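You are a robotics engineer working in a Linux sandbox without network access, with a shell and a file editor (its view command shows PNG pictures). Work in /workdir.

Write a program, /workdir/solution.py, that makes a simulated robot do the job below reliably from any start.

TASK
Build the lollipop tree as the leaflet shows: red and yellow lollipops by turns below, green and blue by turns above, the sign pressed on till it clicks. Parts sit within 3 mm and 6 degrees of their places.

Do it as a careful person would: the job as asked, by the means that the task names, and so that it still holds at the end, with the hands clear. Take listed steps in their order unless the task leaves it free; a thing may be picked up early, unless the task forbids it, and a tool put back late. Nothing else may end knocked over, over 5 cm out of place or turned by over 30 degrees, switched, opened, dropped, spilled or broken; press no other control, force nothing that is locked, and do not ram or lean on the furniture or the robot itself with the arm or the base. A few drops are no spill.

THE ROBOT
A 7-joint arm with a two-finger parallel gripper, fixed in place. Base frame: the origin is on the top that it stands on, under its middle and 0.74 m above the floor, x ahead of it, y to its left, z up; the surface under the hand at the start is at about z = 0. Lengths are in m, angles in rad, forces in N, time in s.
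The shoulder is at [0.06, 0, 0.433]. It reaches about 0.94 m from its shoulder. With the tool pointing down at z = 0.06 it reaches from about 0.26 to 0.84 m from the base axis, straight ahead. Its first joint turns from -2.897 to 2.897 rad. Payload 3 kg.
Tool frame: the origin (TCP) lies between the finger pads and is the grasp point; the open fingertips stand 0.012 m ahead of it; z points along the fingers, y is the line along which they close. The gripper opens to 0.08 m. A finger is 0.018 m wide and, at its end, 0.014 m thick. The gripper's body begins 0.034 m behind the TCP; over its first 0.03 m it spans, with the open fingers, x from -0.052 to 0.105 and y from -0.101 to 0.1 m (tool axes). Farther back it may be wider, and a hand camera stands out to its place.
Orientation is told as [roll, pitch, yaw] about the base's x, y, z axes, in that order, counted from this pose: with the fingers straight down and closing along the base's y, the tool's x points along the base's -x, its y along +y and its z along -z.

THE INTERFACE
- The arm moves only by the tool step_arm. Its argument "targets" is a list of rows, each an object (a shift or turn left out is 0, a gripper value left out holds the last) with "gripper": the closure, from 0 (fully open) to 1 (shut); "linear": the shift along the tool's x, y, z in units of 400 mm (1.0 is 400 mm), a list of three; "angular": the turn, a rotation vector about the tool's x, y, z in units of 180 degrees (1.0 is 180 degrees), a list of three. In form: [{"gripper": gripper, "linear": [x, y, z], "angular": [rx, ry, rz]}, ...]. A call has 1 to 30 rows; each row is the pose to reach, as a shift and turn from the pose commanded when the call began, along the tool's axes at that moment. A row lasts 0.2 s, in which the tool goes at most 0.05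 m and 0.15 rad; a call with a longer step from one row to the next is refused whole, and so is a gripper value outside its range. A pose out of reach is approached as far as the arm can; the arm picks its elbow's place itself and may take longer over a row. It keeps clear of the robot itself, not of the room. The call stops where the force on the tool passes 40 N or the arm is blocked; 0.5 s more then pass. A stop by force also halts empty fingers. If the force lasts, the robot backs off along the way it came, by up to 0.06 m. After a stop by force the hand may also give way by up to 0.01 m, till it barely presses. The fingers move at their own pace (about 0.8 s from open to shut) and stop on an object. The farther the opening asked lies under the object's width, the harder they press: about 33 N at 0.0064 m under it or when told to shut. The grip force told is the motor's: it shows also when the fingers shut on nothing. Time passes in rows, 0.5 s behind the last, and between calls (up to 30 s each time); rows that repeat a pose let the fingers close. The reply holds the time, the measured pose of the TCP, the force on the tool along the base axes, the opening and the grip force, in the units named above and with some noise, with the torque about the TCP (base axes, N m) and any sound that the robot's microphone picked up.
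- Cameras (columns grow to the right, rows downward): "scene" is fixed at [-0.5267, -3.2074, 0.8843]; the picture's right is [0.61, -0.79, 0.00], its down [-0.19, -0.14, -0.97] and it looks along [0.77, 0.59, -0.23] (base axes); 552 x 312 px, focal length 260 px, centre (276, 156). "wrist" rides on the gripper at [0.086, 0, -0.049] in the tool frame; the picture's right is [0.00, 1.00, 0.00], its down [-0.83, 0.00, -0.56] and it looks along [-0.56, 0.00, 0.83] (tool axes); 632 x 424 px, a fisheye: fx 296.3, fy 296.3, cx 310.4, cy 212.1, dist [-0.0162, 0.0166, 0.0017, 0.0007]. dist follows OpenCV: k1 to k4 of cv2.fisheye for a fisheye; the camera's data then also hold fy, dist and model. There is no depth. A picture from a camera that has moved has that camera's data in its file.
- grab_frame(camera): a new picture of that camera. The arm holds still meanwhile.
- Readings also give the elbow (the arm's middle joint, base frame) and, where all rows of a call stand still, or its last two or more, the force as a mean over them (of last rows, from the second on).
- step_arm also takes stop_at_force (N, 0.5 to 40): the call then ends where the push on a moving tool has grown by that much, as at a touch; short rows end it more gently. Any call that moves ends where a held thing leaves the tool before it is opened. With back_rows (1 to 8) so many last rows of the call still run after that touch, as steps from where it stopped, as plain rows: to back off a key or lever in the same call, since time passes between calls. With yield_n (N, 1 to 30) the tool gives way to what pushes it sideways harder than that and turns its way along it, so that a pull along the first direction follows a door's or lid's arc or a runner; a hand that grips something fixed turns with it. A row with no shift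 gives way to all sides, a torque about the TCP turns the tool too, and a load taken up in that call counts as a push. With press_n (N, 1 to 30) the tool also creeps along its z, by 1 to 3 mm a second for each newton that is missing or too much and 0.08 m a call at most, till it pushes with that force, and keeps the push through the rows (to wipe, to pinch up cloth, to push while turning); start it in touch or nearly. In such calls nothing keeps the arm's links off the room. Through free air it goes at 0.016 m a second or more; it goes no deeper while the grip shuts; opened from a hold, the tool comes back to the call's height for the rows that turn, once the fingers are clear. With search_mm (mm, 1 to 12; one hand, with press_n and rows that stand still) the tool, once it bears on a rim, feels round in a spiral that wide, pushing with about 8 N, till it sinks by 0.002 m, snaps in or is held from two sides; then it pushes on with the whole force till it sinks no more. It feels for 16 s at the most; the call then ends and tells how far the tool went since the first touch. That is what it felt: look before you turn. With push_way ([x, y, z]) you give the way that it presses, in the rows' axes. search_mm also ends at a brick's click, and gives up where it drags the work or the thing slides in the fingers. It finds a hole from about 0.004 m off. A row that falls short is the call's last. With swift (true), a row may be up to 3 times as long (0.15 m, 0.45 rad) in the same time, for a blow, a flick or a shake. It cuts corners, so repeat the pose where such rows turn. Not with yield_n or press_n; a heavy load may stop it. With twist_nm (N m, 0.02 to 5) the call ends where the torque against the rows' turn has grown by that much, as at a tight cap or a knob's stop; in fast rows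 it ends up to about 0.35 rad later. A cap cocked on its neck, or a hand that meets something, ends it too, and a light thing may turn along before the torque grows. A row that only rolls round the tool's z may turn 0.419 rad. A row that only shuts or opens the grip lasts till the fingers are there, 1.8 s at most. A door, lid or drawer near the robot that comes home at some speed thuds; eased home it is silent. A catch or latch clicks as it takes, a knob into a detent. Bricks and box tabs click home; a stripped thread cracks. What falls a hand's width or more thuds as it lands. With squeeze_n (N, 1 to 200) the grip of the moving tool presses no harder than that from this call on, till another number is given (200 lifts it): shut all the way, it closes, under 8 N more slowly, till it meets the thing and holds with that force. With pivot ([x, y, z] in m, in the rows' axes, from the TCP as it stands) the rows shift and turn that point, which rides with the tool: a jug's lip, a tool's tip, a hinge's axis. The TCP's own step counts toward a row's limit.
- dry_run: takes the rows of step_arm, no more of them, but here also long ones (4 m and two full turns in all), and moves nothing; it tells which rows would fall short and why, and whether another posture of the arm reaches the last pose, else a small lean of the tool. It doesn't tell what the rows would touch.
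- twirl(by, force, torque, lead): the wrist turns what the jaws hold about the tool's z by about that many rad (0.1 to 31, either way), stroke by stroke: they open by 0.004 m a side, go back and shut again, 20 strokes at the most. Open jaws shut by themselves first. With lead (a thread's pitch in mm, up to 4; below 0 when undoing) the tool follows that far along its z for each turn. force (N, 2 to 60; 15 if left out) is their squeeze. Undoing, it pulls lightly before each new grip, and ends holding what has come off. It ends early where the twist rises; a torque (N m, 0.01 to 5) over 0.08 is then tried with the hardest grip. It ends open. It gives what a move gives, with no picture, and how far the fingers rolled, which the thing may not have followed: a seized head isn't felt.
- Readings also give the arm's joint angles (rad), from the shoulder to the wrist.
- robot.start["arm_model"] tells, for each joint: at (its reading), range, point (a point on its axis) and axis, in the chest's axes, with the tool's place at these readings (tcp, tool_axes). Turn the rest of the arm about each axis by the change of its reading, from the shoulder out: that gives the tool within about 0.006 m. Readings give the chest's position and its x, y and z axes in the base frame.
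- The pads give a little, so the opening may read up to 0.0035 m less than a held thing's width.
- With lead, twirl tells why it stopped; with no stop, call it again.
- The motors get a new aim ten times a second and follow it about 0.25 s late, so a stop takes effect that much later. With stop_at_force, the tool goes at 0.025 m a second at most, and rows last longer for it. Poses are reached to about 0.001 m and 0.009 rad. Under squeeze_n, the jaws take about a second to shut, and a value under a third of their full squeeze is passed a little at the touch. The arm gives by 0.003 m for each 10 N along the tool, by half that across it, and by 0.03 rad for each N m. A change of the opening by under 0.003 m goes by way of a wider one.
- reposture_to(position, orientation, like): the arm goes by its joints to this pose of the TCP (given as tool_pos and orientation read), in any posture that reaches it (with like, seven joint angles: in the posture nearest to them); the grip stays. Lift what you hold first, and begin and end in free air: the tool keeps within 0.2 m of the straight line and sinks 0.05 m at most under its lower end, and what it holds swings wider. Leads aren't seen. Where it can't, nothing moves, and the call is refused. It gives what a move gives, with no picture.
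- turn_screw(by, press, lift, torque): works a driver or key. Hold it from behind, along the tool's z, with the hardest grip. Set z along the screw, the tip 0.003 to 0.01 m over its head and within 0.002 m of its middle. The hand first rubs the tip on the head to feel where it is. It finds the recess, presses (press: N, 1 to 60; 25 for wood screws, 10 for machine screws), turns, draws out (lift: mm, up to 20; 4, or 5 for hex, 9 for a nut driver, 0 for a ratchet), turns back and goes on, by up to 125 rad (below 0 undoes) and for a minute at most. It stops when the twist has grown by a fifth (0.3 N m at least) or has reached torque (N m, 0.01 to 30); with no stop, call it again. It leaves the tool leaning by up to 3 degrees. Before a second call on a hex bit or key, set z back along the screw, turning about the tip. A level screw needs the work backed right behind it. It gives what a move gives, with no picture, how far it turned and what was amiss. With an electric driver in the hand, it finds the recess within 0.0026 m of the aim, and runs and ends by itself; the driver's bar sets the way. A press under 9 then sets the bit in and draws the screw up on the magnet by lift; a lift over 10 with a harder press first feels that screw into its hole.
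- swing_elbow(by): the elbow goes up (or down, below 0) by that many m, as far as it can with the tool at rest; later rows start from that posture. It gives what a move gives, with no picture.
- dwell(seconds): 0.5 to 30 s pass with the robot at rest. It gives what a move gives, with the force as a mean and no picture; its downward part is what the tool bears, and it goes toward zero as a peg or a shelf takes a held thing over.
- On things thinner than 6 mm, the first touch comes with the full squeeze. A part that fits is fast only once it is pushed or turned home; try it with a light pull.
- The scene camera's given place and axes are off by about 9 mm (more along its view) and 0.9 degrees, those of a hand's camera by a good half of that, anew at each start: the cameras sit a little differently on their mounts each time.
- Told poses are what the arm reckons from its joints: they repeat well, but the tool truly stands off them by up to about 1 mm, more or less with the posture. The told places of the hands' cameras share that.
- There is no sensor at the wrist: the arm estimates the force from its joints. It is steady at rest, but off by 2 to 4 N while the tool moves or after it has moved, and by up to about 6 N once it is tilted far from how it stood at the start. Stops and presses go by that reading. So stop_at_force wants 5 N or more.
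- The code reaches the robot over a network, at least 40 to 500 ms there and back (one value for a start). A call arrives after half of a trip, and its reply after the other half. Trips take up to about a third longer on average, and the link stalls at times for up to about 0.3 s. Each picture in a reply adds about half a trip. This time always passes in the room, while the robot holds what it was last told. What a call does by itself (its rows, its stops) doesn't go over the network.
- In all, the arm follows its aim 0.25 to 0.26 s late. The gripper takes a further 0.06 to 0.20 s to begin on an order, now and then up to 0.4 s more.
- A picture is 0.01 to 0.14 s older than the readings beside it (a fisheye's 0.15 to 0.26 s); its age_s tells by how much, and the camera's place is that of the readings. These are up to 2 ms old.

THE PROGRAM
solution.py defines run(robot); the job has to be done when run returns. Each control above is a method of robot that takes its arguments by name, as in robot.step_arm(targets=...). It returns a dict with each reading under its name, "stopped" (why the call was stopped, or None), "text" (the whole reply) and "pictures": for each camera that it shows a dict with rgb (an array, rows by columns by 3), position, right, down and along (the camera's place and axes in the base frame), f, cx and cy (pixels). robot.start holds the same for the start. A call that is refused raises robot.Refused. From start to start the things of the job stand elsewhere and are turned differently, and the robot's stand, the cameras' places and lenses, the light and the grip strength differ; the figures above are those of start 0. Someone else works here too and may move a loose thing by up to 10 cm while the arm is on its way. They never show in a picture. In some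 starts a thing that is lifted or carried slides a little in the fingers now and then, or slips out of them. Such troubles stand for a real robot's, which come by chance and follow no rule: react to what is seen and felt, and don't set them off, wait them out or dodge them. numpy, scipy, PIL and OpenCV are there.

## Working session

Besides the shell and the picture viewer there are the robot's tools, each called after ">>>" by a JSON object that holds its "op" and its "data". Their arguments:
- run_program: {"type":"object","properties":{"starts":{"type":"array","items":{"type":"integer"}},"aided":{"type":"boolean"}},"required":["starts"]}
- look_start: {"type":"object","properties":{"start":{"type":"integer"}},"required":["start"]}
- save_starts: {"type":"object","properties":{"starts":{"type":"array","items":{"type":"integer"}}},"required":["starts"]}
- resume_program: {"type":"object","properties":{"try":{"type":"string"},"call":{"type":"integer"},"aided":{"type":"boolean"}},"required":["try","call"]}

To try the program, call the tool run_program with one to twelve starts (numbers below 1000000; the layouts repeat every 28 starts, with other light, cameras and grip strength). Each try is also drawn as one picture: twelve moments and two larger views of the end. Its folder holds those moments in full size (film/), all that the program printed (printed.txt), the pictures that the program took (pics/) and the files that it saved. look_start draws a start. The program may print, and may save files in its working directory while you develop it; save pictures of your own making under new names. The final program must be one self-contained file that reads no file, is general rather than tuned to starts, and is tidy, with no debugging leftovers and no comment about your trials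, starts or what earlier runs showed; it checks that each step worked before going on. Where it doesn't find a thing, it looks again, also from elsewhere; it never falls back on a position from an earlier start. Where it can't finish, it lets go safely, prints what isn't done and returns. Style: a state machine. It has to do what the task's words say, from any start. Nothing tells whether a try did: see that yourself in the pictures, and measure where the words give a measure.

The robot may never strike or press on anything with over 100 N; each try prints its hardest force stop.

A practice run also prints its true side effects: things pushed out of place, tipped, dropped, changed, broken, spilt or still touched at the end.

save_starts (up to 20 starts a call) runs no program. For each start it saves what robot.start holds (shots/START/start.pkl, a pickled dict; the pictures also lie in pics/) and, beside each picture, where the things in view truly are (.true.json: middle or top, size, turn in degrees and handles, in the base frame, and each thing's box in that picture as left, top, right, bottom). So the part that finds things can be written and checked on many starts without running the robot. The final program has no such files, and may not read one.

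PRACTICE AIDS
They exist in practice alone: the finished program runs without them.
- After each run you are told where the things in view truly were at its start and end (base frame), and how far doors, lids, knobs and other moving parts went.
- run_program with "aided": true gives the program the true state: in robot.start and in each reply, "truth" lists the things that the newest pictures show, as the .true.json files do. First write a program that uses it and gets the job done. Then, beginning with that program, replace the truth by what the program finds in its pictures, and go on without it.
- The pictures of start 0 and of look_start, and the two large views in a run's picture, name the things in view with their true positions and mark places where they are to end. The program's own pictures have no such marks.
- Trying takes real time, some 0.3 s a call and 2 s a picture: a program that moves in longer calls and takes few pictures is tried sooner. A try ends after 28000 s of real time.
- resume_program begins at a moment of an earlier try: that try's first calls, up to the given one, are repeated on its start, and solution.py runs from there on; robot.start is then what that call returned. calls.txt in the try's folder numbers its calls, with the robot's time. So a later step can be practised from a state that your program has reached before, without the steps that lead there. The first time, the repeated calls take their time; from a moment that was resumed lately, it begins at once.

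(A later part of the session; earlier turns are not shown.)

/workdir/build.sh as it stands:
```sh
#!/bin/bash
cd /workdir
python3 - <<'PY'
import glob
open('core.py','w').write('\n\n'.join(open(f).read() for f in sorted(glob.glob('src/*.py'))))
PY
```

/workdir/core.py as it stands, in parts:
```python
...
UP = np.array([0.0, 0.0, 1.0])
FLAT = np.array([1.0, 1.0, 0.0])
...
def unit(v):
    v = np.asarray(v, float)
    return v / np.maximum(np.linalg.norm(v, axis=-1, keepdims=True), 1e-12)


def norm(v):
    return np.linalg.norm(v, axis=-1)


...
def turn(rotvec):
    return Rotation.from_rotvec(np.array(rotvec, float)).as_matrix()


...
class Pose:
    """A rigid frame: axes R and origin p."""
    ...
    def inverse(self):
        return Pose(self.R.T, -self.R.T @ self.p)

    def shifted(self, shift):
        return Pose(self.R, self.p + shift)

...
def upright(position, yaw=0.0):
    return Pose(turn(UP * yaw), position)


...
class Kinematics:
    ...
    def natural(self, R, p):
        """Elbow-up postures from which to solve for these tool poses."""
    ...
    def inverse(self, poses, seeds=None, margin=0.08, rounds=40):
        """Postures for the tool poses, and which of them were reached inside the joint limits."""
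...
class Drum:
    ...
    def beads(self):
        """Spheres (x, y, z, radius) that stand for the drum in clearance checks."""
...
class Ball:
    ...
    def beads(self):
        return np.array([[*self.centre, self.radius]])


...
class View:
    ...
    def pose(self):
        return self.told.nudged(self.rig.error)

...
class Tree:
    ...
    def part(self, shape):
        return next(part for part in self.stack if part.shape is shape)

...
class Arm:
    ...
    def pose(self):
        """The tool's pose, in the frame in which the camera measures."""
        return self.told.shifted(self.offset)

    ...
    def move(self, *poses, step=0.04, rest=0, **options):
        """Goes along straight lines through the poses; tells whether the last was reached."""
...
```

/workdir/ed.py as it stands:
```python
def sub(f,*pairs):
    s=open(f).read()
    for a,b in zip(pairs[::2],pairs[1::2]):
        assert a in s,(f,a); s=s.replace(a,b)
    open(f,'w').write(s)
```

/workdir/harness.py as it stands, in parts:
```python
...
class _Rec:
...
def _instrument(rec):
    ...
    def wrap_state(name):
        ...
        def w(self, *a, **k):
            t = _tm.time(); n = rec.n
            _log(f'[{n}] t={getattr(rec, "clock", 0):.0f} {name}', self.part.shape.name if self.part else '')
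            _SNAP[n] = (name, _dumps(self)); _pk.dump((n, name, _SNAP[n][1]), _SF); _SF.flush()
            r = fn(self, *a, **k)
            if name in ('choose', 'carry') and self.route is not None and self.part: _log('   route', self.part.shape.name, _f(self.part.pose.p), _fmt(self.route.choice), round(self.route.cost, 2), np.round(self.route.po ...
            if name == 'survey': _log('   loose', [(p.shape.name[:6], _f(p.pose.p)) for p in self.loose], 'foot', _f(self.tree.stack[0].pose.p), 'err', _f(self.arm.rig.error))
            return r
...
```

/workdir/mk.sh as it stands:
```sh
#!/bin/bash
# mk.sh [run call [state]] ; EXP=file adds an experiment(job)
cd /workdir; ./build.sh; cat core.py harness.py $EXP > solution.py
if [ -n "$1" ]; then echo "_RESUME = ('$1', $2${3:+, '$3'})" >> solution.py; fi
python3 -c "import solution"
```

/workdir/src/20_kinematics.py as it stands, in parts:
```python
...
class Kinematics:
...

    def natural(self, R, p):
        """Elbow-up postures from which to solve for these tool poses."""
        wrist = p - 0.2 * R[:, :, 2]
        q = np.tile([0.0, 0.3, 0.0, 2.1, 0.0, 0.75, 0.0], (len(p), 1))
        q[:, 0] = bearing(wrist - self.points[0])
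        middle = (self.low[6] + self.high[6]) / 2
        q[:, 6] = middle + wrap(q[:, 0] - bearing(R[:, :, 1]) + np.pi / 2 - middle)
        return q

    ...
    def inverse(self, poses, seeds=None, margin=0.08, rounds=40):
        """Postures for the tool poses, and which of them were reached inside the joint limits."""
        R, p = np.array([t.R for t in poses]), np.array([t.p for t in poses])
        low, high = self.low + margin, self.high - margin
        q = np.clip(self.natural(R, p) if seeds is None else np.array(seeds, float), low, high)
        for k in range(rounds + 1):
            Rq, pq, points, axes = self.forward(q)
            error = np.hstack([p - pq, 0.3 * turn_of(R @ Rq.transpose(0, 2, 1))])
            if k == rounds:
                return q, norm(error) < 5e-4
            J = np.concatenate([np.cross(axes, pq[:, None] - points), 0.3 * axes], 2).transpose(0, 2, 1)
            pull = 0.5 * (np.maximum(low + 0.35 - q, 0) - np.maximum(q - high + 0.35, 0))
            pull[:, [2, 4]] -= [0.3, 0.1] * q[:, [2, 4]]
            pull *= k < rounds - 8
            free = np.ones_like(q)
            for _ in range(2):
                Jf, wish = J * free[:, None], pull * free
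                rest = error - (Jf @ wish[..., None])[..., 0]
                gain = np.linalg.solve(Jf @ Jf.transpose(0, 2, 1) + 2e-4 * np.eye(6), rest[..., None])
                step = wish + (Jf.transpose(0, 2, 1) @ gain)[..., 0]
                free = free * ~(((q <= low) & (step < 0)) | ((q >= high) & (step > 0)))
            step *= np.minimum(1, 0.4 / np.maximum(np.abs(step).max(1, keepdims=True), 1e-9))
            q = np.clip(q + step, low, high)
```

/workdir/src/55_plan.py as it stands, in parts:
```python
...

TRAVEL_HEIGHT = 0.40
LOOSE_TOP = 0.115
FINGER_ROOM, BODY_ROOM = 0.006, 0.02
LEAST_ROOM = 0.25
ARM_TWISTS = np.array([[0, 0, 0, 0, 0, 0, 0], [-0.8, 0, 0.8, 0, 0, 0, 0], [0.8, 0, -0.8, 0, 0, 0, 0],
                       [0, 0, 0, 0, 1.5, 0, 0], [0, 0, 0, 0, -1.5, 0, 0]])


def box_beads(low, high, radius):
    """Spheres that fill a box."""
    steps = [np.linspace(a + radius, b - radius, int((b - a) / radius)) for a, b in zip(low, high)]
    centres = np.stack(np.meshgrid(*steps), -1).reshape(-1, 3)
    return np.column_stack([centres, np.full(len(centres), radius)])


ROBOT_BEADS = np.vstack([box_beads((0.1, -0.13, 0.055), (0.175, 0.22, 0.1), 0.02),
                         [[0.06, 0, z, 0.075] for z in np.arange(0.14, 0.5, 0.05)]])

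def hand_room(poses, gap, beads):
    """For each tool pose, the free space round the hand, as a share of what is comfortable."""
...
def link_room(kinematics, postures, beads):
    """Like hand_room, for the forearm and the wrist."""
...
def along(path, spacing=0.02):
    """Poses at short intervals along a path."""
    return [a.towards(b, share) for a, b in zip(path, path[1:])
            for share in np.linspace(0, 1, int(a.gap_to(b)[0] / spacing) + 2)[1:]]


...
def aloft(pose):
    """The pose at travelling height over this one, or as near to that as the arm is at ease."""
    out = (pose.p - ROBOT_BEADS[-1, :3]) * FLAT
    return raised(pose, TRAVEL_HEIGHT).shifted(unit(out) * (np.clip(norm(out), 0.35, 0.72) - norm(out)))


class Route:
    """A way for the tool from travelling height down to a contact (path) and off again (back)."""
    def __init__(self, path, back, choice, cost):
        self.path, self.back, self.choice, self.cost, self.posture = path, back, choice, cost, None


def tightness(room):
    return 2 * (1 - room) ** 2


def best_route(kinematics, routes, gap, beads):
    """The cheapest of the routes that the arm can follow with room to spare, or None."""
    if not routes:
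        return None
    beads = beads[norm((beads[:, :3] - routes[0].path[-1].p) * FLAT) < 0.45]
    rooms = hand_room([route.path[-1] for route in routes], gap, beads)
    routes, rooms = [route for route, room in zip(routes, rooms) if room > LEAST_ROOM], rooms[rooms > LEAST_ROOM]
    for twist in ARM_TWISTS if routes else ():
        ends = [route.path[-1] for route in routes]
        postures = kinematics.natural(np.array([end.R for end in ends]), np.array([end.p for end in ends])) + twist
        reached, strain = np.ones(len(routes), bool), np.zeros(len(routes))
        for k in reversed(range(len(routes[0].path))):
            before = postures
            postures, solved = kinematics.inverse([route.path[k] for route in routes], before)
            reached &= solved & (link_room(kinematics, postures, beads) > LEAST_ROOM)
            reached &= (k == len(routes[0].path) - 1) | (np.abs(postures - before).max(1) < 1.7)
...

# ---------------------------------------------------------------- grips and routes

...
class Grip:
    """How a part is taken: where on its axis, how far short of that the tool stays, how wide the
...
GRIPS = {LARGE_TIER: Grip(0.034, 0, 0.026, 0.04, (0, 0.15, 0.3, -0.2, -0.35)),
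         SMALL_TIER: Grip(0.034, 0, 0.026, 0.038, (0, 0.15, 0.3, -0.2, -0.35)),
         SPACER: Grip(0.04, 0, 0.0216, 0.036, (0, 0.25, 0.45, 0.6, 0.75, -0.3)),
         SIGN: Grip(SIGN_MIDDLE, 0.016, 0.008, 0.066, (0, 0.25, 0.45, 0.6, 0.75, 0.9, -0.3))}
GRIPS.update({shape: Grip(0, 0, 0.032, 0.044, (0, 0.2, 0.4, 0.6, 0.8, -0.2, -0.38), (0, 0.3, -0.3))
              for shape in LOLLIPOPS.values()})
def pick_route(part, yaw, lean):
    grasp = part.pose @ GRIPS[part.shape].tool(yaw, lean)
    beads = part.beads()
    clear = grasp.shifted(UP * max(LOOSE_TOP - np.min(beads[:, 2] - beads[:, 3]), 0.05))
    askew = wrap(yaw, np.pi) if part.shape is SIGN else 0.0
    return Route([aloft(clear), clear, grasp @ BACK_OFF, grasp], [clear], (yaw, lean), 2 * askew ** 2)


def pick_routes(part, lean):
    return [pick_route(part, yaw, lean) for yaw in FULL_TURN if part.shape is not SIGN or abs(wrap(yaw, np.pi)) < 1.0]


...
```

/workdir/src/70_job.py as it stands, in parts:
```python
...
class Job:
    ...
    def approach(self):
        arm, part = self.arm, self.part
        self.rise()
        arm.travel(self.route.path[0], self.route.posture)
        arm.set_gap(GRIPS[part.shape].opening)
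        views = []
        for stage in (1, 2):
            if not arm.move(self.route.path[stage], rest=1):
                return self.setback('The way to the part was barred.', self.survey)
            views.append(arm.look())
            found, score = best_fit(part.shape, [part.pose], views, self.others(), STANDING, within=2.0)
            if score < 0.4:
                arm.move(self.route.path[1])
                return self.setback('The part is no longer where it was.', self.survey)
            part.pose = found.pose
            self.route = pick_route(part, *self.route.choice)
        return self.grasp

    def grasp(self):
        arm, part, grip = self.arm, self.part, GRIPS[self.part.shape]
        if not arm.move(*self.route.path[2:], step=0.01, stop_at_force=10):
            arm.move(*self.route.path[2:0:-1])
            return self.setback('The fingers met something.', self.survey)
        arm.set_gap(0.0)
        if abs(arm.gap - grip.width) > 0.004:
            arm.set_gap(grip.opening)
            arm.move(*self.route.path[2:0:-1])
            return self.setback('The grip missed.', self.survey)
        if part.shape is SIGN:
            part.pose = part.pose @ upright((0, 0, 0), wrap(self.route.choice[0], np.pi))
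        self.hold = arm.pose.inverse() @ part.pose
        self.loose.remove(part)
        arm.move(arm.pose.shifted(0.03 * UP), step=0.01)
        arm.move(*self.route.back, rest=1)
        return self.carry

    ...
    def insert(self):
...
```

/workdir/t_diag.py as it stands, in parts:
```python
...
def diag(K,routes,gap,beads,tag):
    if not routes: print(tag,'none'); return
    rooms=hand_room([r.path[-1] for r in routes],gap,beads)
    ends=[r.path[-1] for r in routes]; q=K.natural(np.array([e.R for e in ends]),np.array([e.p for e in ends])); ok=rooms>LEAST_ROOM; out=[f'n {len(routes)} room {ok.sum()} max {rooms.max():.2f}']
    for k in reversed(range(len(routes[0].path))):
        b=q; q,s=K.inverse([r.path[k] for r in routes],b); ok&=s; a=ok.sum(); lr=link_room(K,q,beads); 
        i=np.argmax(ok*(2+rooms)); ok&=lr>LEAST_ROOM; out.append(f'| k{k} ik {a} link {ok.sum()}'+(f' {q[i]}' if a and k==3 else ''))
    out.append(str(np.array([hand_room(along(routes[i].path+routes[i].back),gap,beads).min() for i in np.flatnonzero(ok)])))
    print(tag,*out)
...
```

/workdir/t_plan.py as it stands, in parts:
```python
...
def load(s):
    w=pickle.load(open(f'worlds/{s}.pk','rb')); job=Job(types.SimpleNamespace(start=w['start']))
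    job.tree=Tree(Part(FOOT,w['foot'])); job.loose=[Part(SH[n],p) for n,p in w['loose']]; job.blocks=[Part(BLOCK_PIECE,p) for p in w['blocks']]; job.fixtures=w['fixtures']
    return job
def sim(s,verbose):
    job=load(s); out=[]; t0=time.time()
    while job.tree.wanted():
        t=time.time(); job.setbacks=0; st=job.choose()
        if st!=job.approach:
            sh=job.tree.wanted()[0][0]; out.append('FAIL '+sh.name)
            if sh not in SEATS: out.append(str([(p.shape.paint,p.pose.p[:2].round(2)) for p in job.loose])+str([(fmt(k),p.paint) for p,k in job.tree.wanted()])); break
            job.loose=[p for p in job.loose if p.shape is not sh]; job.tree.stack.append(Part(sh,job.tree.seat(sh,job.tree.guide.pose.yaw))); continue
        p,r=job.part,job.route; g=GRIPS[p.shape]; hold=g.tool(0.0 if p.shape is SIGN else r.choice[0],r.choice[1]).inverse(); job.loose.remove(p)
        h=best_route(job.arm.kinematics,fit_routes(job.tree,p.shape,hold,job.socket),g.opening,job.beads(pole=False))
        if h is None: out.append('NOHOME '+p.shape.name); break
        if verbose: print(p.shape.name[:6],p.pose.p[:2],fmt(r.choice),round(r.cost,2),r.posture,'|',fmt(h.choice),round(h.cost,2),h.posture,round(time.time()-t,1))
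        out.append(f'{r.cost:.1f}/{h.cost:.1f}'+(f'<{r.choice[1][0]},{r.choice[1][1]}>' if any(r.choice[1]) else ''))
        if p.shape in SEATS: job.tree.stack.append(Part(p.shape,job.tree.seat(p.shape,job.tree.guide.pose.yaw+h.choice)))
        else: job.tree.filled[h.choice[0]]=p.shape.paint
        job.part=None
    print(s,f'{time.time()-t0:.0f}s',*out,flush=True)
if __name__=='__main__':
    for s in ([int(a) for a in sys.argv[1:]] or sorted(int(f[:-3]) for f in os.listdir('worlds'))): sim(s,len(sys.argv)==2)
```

View /workdir/tmp/m1.png

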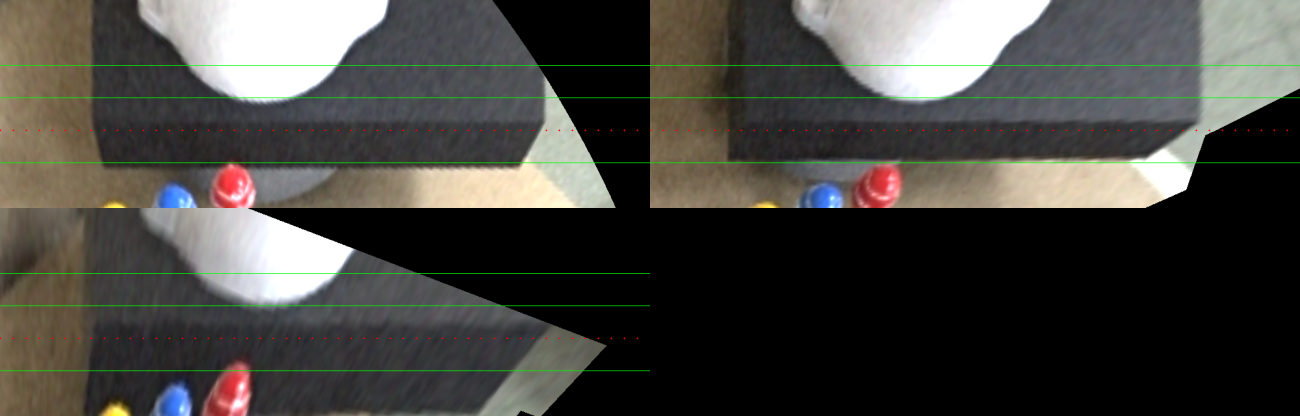

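```bash
cd /workdir; python3 - <<'E'
from ed import sub
sub('src/55_plan.py',"box_beads((0.1, -0.13, 0.055), (0.175, 0.22, 0.1), 0.02)","box_beads((0.08, -0.13, 0.055), (0.145, 0.22, 0.1), 0.015)","[[0.06, 0, z, 0.075] for z in np.arange(0.14, 0.5, 0.05)]","[[0.06, 0, z, 0.068] for z in np.arange(0.12, 0.46, 0.03)]",
"[0, 0, 0, 0, 1.5, 0, 0], [0, 0, 0, 0, -1.5, 0, 0]])","[0, 0, 0, 0, 1.5, 0, 0], [0, 0, 0, 0, -1.5, 0, 0]])",
"Grip(0, 0, 0.032, 0.044,","Grip(0, 0.005, 0.032, 0.042,")
sub('t_plan.py',"job.fixtures=w['fixtures']","job.fixtures=np.vstack([ROBOT_BEADS,w['fixtures'][np.isin(w['fixtures'][:,3],(0.025,0.026))]])")
E
./build.sh; cat > t_d4.py <<'E'
from t_diag import *
job=load(int(sys.argv[1])); K=job.arm.kinematics
lol=[p for p in job.loose if 'lolli' in p.shape.name]; part=min(lol,key=lambda p:norm(p.pose.p-[.06,0,0])); print(part.shape.name,part.pose.p)
job.loose=[p for p in lol if p is part or p.shape.paint in('green','blue')]; g=GRIPS[part.shape]
rng=np.random.default_rng(0)
for p in (-0.38,-0.2,0,0.2,0.4,0.6):
    routes=pick_routes(part,(p,0)); rooms=hand_room([r.path[-1] for r in routes],g.opening,job.beads())
    print('pitch',p,'room',' '.join(f'{int(np.degrees(r.choice[0]))}:{x:.1f}' for r,x in zip(routes,rooms) if x>.25))
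    for r,x in sorted(zip(routes,rooms),key=lambda t:-t[1])[:2]:
        if x<.25: continue
        e=r.path[-1]; n=24; seeds=K.natural(np.array([e.R]*n),np.array([e.p]*n))+rng.uniform(-1,1,(n,7))*[.6,0,.6,0,2.8,.5,0]; seeds[:,6]=rng.uniform(-3.3,1.8,n)
        q,ok=K.inverse([e]*n,seeds,rounds=60); q2,ok2=K.inverse([r.path[1]]*n,q); u={}
        for a,b,o,o2 in zip(q,q2,ok,ok2):
            if o: u[tuple(np.round(a[[4,6]]/.7))]=(a,b if o2 else None)
        for a,b in list(u.values())[:3]: print('   ',int(np.degrees(r.choice[0])),a,b,link_room(K,a[None],job.beads()))
E
OMP_NUM_THREADS=1 python3 t_d4.py 3 > tmp/a.txt & OMP_NUM_THREADS=1 python3 t_d4.py 10 > tmp/b.txt; wait; cat tmp/a.txt tmp/b.txt
```

```text
red lollipop [ 0.19 -0.02  0.09]
pitch -0.38 room 
pitch -0.2 room 
pitch 0 room 160:0.3
    160 [ 0.5   0.41 -0.26  2.96  2.68  0.23  1.06] None [0.1]
    160 [-0.81  0.41  0.26  2.96 -2.68  0.23 -0.66] None [0.1]
pitch 0.2 room 140:0.3 150:0.6 160:0.5
    150 [-0.89  0.44  0.14  2.96 -2.09  0.12 -1.27] [ 1.08  0.13 -1.48  2.91 -2.78 -0.44 -0.22] [1.38]
    150 [0.13 0.4  0.07 2.96 2.09 0.12 1.76] [-1.71  0.39  1.69  2.96  2.52 -0.5   1.14] [1.38]
    160 [-0.77  0.43  0.08  2.96 -2.07  0.11 -1.4 ] [ 1.14  0.15 -1.49  2.91 -2.78 -0.45 -0.35] [1.43]
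    160 [0.22 0.4  0.03 2.96 2.07 0.11 1.66] [-1.64  0.35  1.66  2.95  2.54 -0.5   0.97] [1.43]
pitch 0.4 room 150:0.5
    150 [ 0.07  0.67 -0.58  2.79 -2.04 -0.41 -1.1 ] None [2.6]
    150 [-0.91  0.73  0.77  2.78  2.06 -0.4   1.46] None [2.6]
pitch 0.6 room 
red lollipop [0.23 0.06 0.09]
pitch -0.38 room 50:0.5 59:0.5 230:0.3 239:0.3
    59 [-0.04  0.33  0.24  2.96 -1.25  0.38  0.43] None [2.67]
    59 [ 1.75  0.57 -0.68  2.96  1.25  0.38 -1.27] None [2.67]
    50 [-0.16  0.34  0.32  2.96 -1.17  0.38  0.48] None [2.61]
    50 [ 1.63  0.52 -0.66  2.96  1.17  0.38 -1.1 ] None [2.61]
    50 [ 0.16  0.68  0.53  2.64  2.14 -0.49 -2.35] None [2.61]
pitch -0.2 room 50:0.7 59:0.7 150:0.4 230:0.6 239:0.7 320:0.3
    50 [ 0.23  0.49  0.52  2.96  1.43 -0.27 -1.54] [-0.22  0.15  0.79  2.77  2.78 -0.49 -3.1 ] [2.91]
    50 [ 0.08  0.36 -0.03  2.94 -1.68  0.14  0.87] None [2.91]
    59 [ 1.04  0.45 -0.12  2.9   1.8   0.03 -1.92] [-0.05  0.13  0.66  2.78  2.78 -0.47 -3.24] [2.91]
    59 [ 0.08  0.35 -0.01  2.93 -1.75  0.17  0.79] [ 1.75  0.37 -1.42  2.8  -2.65 -0.5   1.95] [2.91]
pitch 0 room 50:0.4 140:0.5 220:0.3 230:0.7 239:0.7 320:0.5
    239 [-0.5   0.43  0.4   2.9  -2.34  0.23 -1.97] [-1.13 -0.28  1.21  2.95 -2.39 -0.39 -1.7 ] [2.05]
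    239 [ 1.21  0.43 -0.4   2.9   2.34  0.23  0.59] [ 1.84 -0.28 -1.21  2.95  2.39 -0.39  0.32] [2.58]
    230 [-0.5   0.43  0.4   2.9  -2.34  0.23 -1.8 ] [-1.13 -0.28  1.21  2.95 -2.39 -0.39 -1.52] [2.05]
    230 [ 1.21  0.43 -0.4   2.9   2.34  0.23  0.77] [ 1.84 -0.28 -1.21  2.95  2.39 -0.39  0.49] [2.58]
    230 [-1.5  -0.53  2.47  2.96  2.2   0.4   1.07] [-1.29  0.28  1.93  2.96  2.38 -0.39  0.51] [2.58]
pitch 0.2 room 140:0.3 230:0.7 239:0.7 330:0.4
    230 [ 0.08  0.36 -0.03  2.94 -1.68  0.14 -2.27] [ 1.63  0.31 -1.31  2.77 -2.73 -0.5  -0.94] [2.91]
    230 [ 0.87  0.42 -0.01  2.92  1.7   0.    1.44] [-0.22  0.15  0.79  2.77  2.78 -0.49  0.04] [2.91]
    239 [ 0.08  0.35 -0.01  2.93 -1.75  0.17 -2.35] [ 1.75  0.37 -1.42  2.8  -2.65 -0.5  -1.19] [2.91]
    239 [ 1.04  0.45 -0.12  2.9   1.8   0.03  1.22] [-0.05  0.13  0.66  2.78  2.78 -0.47 -0.1 ] [2.91]
pitch 0.4 room 230:0.5 239:0.5
    239 [ 0.02  0.33  0.21  2.96 -1.19  0.38 -2.75] None [2.63]
    239 [ 0.28  0.68  0.48  2.65  2.12 -0.5   0.72] None [2.64]
    239 [ 1.74  0.57 -0.68  2.96  1.19  0.38  1.93] None [2.64]
    230 [-0.1   0.34  0.28  2.96 -1.1   0.39 -2.71] None [2.58]
    230 [ 1.2   0.8  -0.8   2.61 -2.22 -0.5  -1.33] None [2.58]
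    230 [ 0.2   0.69  0.49  2.61  2.22 -0.5   0.71] None [2.58]
pitch 0.6 room 
```

```bash
cd /workdir; python3 - <<'E'
from ed import sub
sub('src/20_kinematics.py','''    def natural(self, R, p):
        """Elbow-up postures from which to solve for these tool poses."""
        wrist = p - 0.2 * R[:, :, 2]
        q = np.tile([0.0, 0.3, 0.0, 2.1, 0.0, 0.75, 0.0], (len(p), 1))
''','''    def natural(self, poses, twist=0.0):
        """Elbow-up postures, with this twist of the forearm, from which to solve for the poses."""
        R = np.array([pose.R for pose in poses])
        wrist = np.array([pose.p for pose in poses]) - 0.2 * R[:, :, 2]
        q = np.tile([0.0, 0.4, 0.0, 2.8, twist, 0.15, 0.0] if twist else [0.0, 0.3, 0.0, 2.1, 0.0, 0.75, 0.0], (len(R), 1))
''',"np.pi / 2 - middle)","np.pi / 2 - twist - middle)","self.natural(R, p) if","self.natural(poses) if")
s=open('src/55_plan.py').read()
a=s.index("ARM_TWISTS ="); b=s.index("def box_beads")
s=s[:a]+"FOREARM_TWISTS = (0.0, 1.6, -1.6)\n\n\n"+s[b:]
a=s.index("    for twist in ARM_TWISTS"); b=s.index("# ---------------------------------------------------------------- grips")
s=s[:a]+'''    best = None
    for twist in FOREARM_TWISTS if routes else ():
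        postures = [kinematics.natural([route.path[-1] for route in routes], twist)]
        reached, strain = np.ones(len(routes), bool), np.zeros(len(routes))
        for k in reversed(range(len(routes[0].path))):
            q, solved = kinematics.inverse([route.path[k] for route in routes], postures[0])
            reached &= solved & (link_room(kinematics, q, beads) > LEAST_ROOM)
            reached &= (len(postures) == 1) | (np.abs(q - postures[0]).max(1) < 1.7)
            strain = np.maximum(strain, kinematics.strain(q))
            postures.insert(0, q)
        costs = np.array([route.cost for route in routes]) + strain
        for k in sorted(np.flatnonzero(reached), key=lambda k: costs[k] + tightness(rooms[k])):
            if best is not None and costs[k] + tightness(rooms[k]) > best.cost - 0.05:
                break
            route = routes[k]
            room = hand_room(along(route.path + route.back), gap, beads).min()
            if room > LEAST_ROOM and (best is None or costs[k] + tightness(room) < best.cost):
                best = Route(route.path, route.back, route.choice, costs[k] + tightness(room))
                best.postures = [q[k] for q in postures[:-1]]
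        if best is not None and best.cost < 1:
            break
    return best


'''+s[b:]
open('src/55_plan.py','w').write(s)
sub('src/55_plan.py',"self.cost, self.posture = ","self.cost, self.postures = ",
'''    clear = grasp.shifted(UP * max(LOOSE_TOP - np.min(beads[:, 2] - beads[:, 3]), 0.05))
''','''    low = np.min(beads[:, 2] - beads[:, 3])
    out = (grasp.p - SHOULDER) * FLAT
    pivot = upright(grasp.p * FLAT + low * UP)
    tilt = Pose(turn(np.cross(UP, unit(out)) * np.clip(3 * (0.3 - norm(out)), 0, 0.45)))
    clear = (pivot @ tilt @ pivot.inverse() @ grasp).shifted(UP * max(LOOSE_TOP - low, 0.05))
''',"[clear], (yaw, lean)","[grasp.shifted(0.035 * UP), clear], (yaw, lean)","out = (pose.p - ROBOT_BEADS[-1, :3]) * FLAT","out = (pose.p - SHOULDER) * FLAT","TRAVEL_HEIGHT = 0.40\n","SHOULDER = np.array([0.06, 0.0, 0.433])\nTRAVEL_HEIGHT = 0.40\n")
sub('src/70_job.py',"self.route.posture)","self.route.postures[0])","""        arm.move(arm.pose.shifted(0.03 * UP), step=0.01)
        arm.move(*self.route.back, rest=1)""","""        arm.move(arm.pose.shifted(0.035 * UP), step=0.01)
        arm.move(self.route.back[-1], rest=1)""")
sub('harness.py',"np.round(self.route.posture, 2) if self.route.posture is not None","np.round(self.route.postures[-1], 2) if self.route.postures is not None")
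sub('t_plan.py',"r.posture,'|'","r.postures[-1],r.postures[1],'|'","round(h.cost,2),h.posture,","round(h.cost,2),")
sub('t_diag.py',"q=K.natural(np.array([e.R for e in ends]),np.array([e.p for e in ends]))","q=K.natural(ends)")
E
./mk.sh; cat > allplan.sh <<'E'
#!/bin/bash
W=($(ls worlds | sed 's/.pk//' | sort -n)); [ $# -gt 0 ] && W=("$@")
printf '%s\n' "${W[@]}" | OMP_NUM_THREADS=1 xargs -P2 -I{} python3 t_plan.py {} -q | grep -v '^No part' | sort -n
E
chmod +x allplan.sh; python3 - <<'E'
from ed import sub
sub('/workdir/t_plan.py',"([int(a) for a in sys.argv[1:]]","([int(a) for a in sys.argv[1:] if a!='-q']")
E
./allplan.sh
```

```text
0 45s 1.0/0.0<-0.35,0.0> 0.0/0.0<0.25,0.0> 0.0/0.0 0.3/0.0<0.6,0.0> 0.2/0.9<-0.2,0> 0.2/0.5<-0.38,0> 0.2/0.2<-0.2,0> 0.2/0.0<-0.2,0> 0.6/0.2<-0.38,0> 0.7/0.0<0.4,0> 0.2/0.0<0.6,0> 1.6/0.0 0.2/0.6<-0.38,0> 0.2/0.2 0.5/0.1<-0.2,0> 0.4/0.0<0.4,0>
1 30s 0.0/0.0 0.4/0.0<-0.3,0.0> 0.0/0.0 0.2/0.0<0.45,0.0> 0.2/0.1<-0.2,0> 0.2/0.1<-0.2,0> 0.2/0.1 0.2/0.1 1.0/0.1<-0.2,0> 1.0/0.1<-0.2,0> 1.1/0.0<0.2,0> 1.0/0.0<-0.38,0> 0.2/0.0<-0.2,0> 0.2/0.1 0.3/0.0<0.4,0> 0.6/0.0<-0.2,0>
2 32s 0.0/0.0 0.4/0.0<0.45,0.0> 0.0/0.0 0.3/0.0<-0.3,0.0> 0.2/0.2<-0.2,0> 0.2/0.4<-0.2,0> 0.2/0.0<-0.2,0> 0.2/0.0<-0.2,0> 0.5/0.1<-0.38,0> 0.4/0.0<0.6,0> 1.1/0.0<0.4,0> FAIL red lollipop [('red', array([0.21, 0.01])), ('green', array([ 0.57, -0.45])), ('green', array([0.24, 0.05])), ('blue', array([ 0.63, -0.49])), ('blue', array([ 0.25, -0.02]))][('(l 6.0)', 'red')]
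3 28s 0.0/0.0 0.0/0.0<0.25,0.0> 0.1/0.0 0.0/0.0<0.25,0.0> 0.2/0.1<-0.2,0> 0.2/0.1<-0.2,0> 0.2/0.1 0.2/0.1 0.3/0.0<0.6,0> 0.7/0.4<0.6,0> 0.7/0.3<0.6,0> FAIL red lollipop [('red', array([ 0.19, -0.02])), ('green', array([ 0.56, -0.44])), ('green', array([ 0.24, -0.  ])), ('blue', array([ 0.63, -0.43])), ('blue', array([ 0.2 , -0.07]))][('(l 0.0)', 'red')]
6 28s 0.4/0.0<-0.35,0.0> 0.2/0.0 0.0/0.0 0.0/0.0<0.45,0.0> 0.2/0.1<-0.2,0> 0.2/0.1<-0.2,0> 0.2/0.0<-0.2,0> 0.4/0.0<-0.2,0> 0.8/0.1<-0.38,0> 0.3/0.0<-0.2,0> 0.4/0.2<-0.38,0> 1.4/0.0<0.2,0.3> 0.2/0.1<-0.2,0> 0.2/0.0<-0.2,0> 0.2/0.3<0.4,0> 0.2/0.0<0.4,0>
10 40s 0.0/0.0 0.1/0.0<0.45,0.0> 0.1/0.0<0.15,0.0> 0.2/0.0<0.45,0.0> 0.2/0.0<-0.38,0> 0.2/0.1<-0.2,0> 0.2/0.0<-0.2,0> 0.2/0.2 0.4/0.3<-0.38,0> 0.4/0.2<-0.38,0> 1.6/0.0 2.0/0.0<-0.38,0> 0.2/0.1<-0.2,0> 0.2/0.1 0.2/0.1<0.8,0> 0.3/0.2<0.6,0>
11 41s 0.5/0.0<-0.35,0.0> 0.0/0.0<0.25,0.0> 0.0/0.0 0.4/0.0<0.6,0.0> 0.2/0.9<-0.2,0> 0.2/0.4<-0.38,0> 0.2/0.0<-0.2,0> 0.5/0.2<-0.38,0> 0.8/0.0<0.4,0> 0.9/2.0<-0.38,0> 0.4/0.0<0.6,0> 1.9/0.0<0.4,0> 0.2/0.6<-0.2,0> 0.2/0.1 1.6/0.1<-0.2,0> 0.4/0.0<0.4,0>
15 29s 0.0/0.0 0.2/0.0<-0.3,0.0> 0.0/0.0 0.1/0.0<0.45,0.0> 0.2/0.0<-0.2,0> 0.2/0.1<-0.2,0> 0.2/0.1 0.2/0.0<-0.2,0> 0.3/0.1<0.4,0> 0.2/0.1<-0.38,0> 1.6/0.0 0.5/0.2<-0.38,0> 0.2/0.1 0.2/0.0 0.4/0.3<0.4,0> 0.4/0.3<0.6,0>
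18 26s 0.0/0.0 0.0/0.0<0.25,0.0> 0.0/0.0 0.2/0.0<0.25,0.0> 0.2/0.1<-0.2,0> 0.2/0.3<-0.2,0> 0.2/0.1 0.2/0.0<-0.2,0> 0.8/0.0<-0.2,0> 0.4/0.1<-0.2,0> 1.6/0.0 0.3/0.2<-0.38,0> 0.2/0.2<-0.2,0> 0.2/0.1 0.4/0.3<0.4,0> 0.3/0.0<0.4,0>
21 39s 0.0/0.0 0.7/0.0<0.45,0.0> 0.1/0.0 0.3/0.0<0.6,0.0> 0.2/0.0<-0.2,0> 0.2/0.0<-0.2,0> 0.2/0.1 0.2/0.1 0.5/0.3<-0.38,0> 0.3/0.2<-0.38,0> 0.9/0.2<-0.38,0> 1.6/0.0 0.2/0.0<-0.2,0> 0.2/0.1 1.1/0.0<0.6,0> 0.6/0.0<0.4,0>
27 37s 0.4/0.0<-0.35,0.0> 0.0/0.0<0.25,0.0> 0.0/0.0 0.4/0.0<0.75,0.0> 0.4/0.4<-0.38,0> 0.5/0.3<-0.38,0> 0.2/0.0<-0.2,0> 0.2/0.3 0.2/0.2<-0.2,0> 0.9/0.1<-0.2,0> 1.1/0.0<-0.38,0> 0.5/0.2<-0.38,0> 0.2/0.6<-0.2,0> 0.2/0.1 0.5/0.1<-0.2,0> 0.3/0.0<0.4,0>
```

```bash
cd /workdir; ls; wc -l src/*.py
```

```text
allplan.sh
build.sh
core.py
data
dev.py
ed.py
exp_head.py
geomfit.py
harness.py
lay.py
lib0.py
lib1.py
mk.sh
mkworld.py
pics
rec.py
runs
shots
show.py
solution.py
src
start0
t_a.py
t_b.py
t_cal.py
t_d2.py
t_d3.py
t_d4.py
t_diag.py
t_dims.py
t_find.py
t_lol.py
t_plan.py
t_v.py
tmp
tools_montage.py
worlds
    7 src/00_head.py
   88 src/10_geometry.py
   68 src/20_kinematics.py
  176 src/25_shapes.py
   62 src/26_kit.py
   30 src/27_hand.py
   86 src/30_camera.py
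   66 src/35_fit.py
  137 src/40_find.py
   70 src/45_tree.py
   71 src/50_arm.py
  183 src/55_plan.py
  239 src/70_job.py
 1283 total
```

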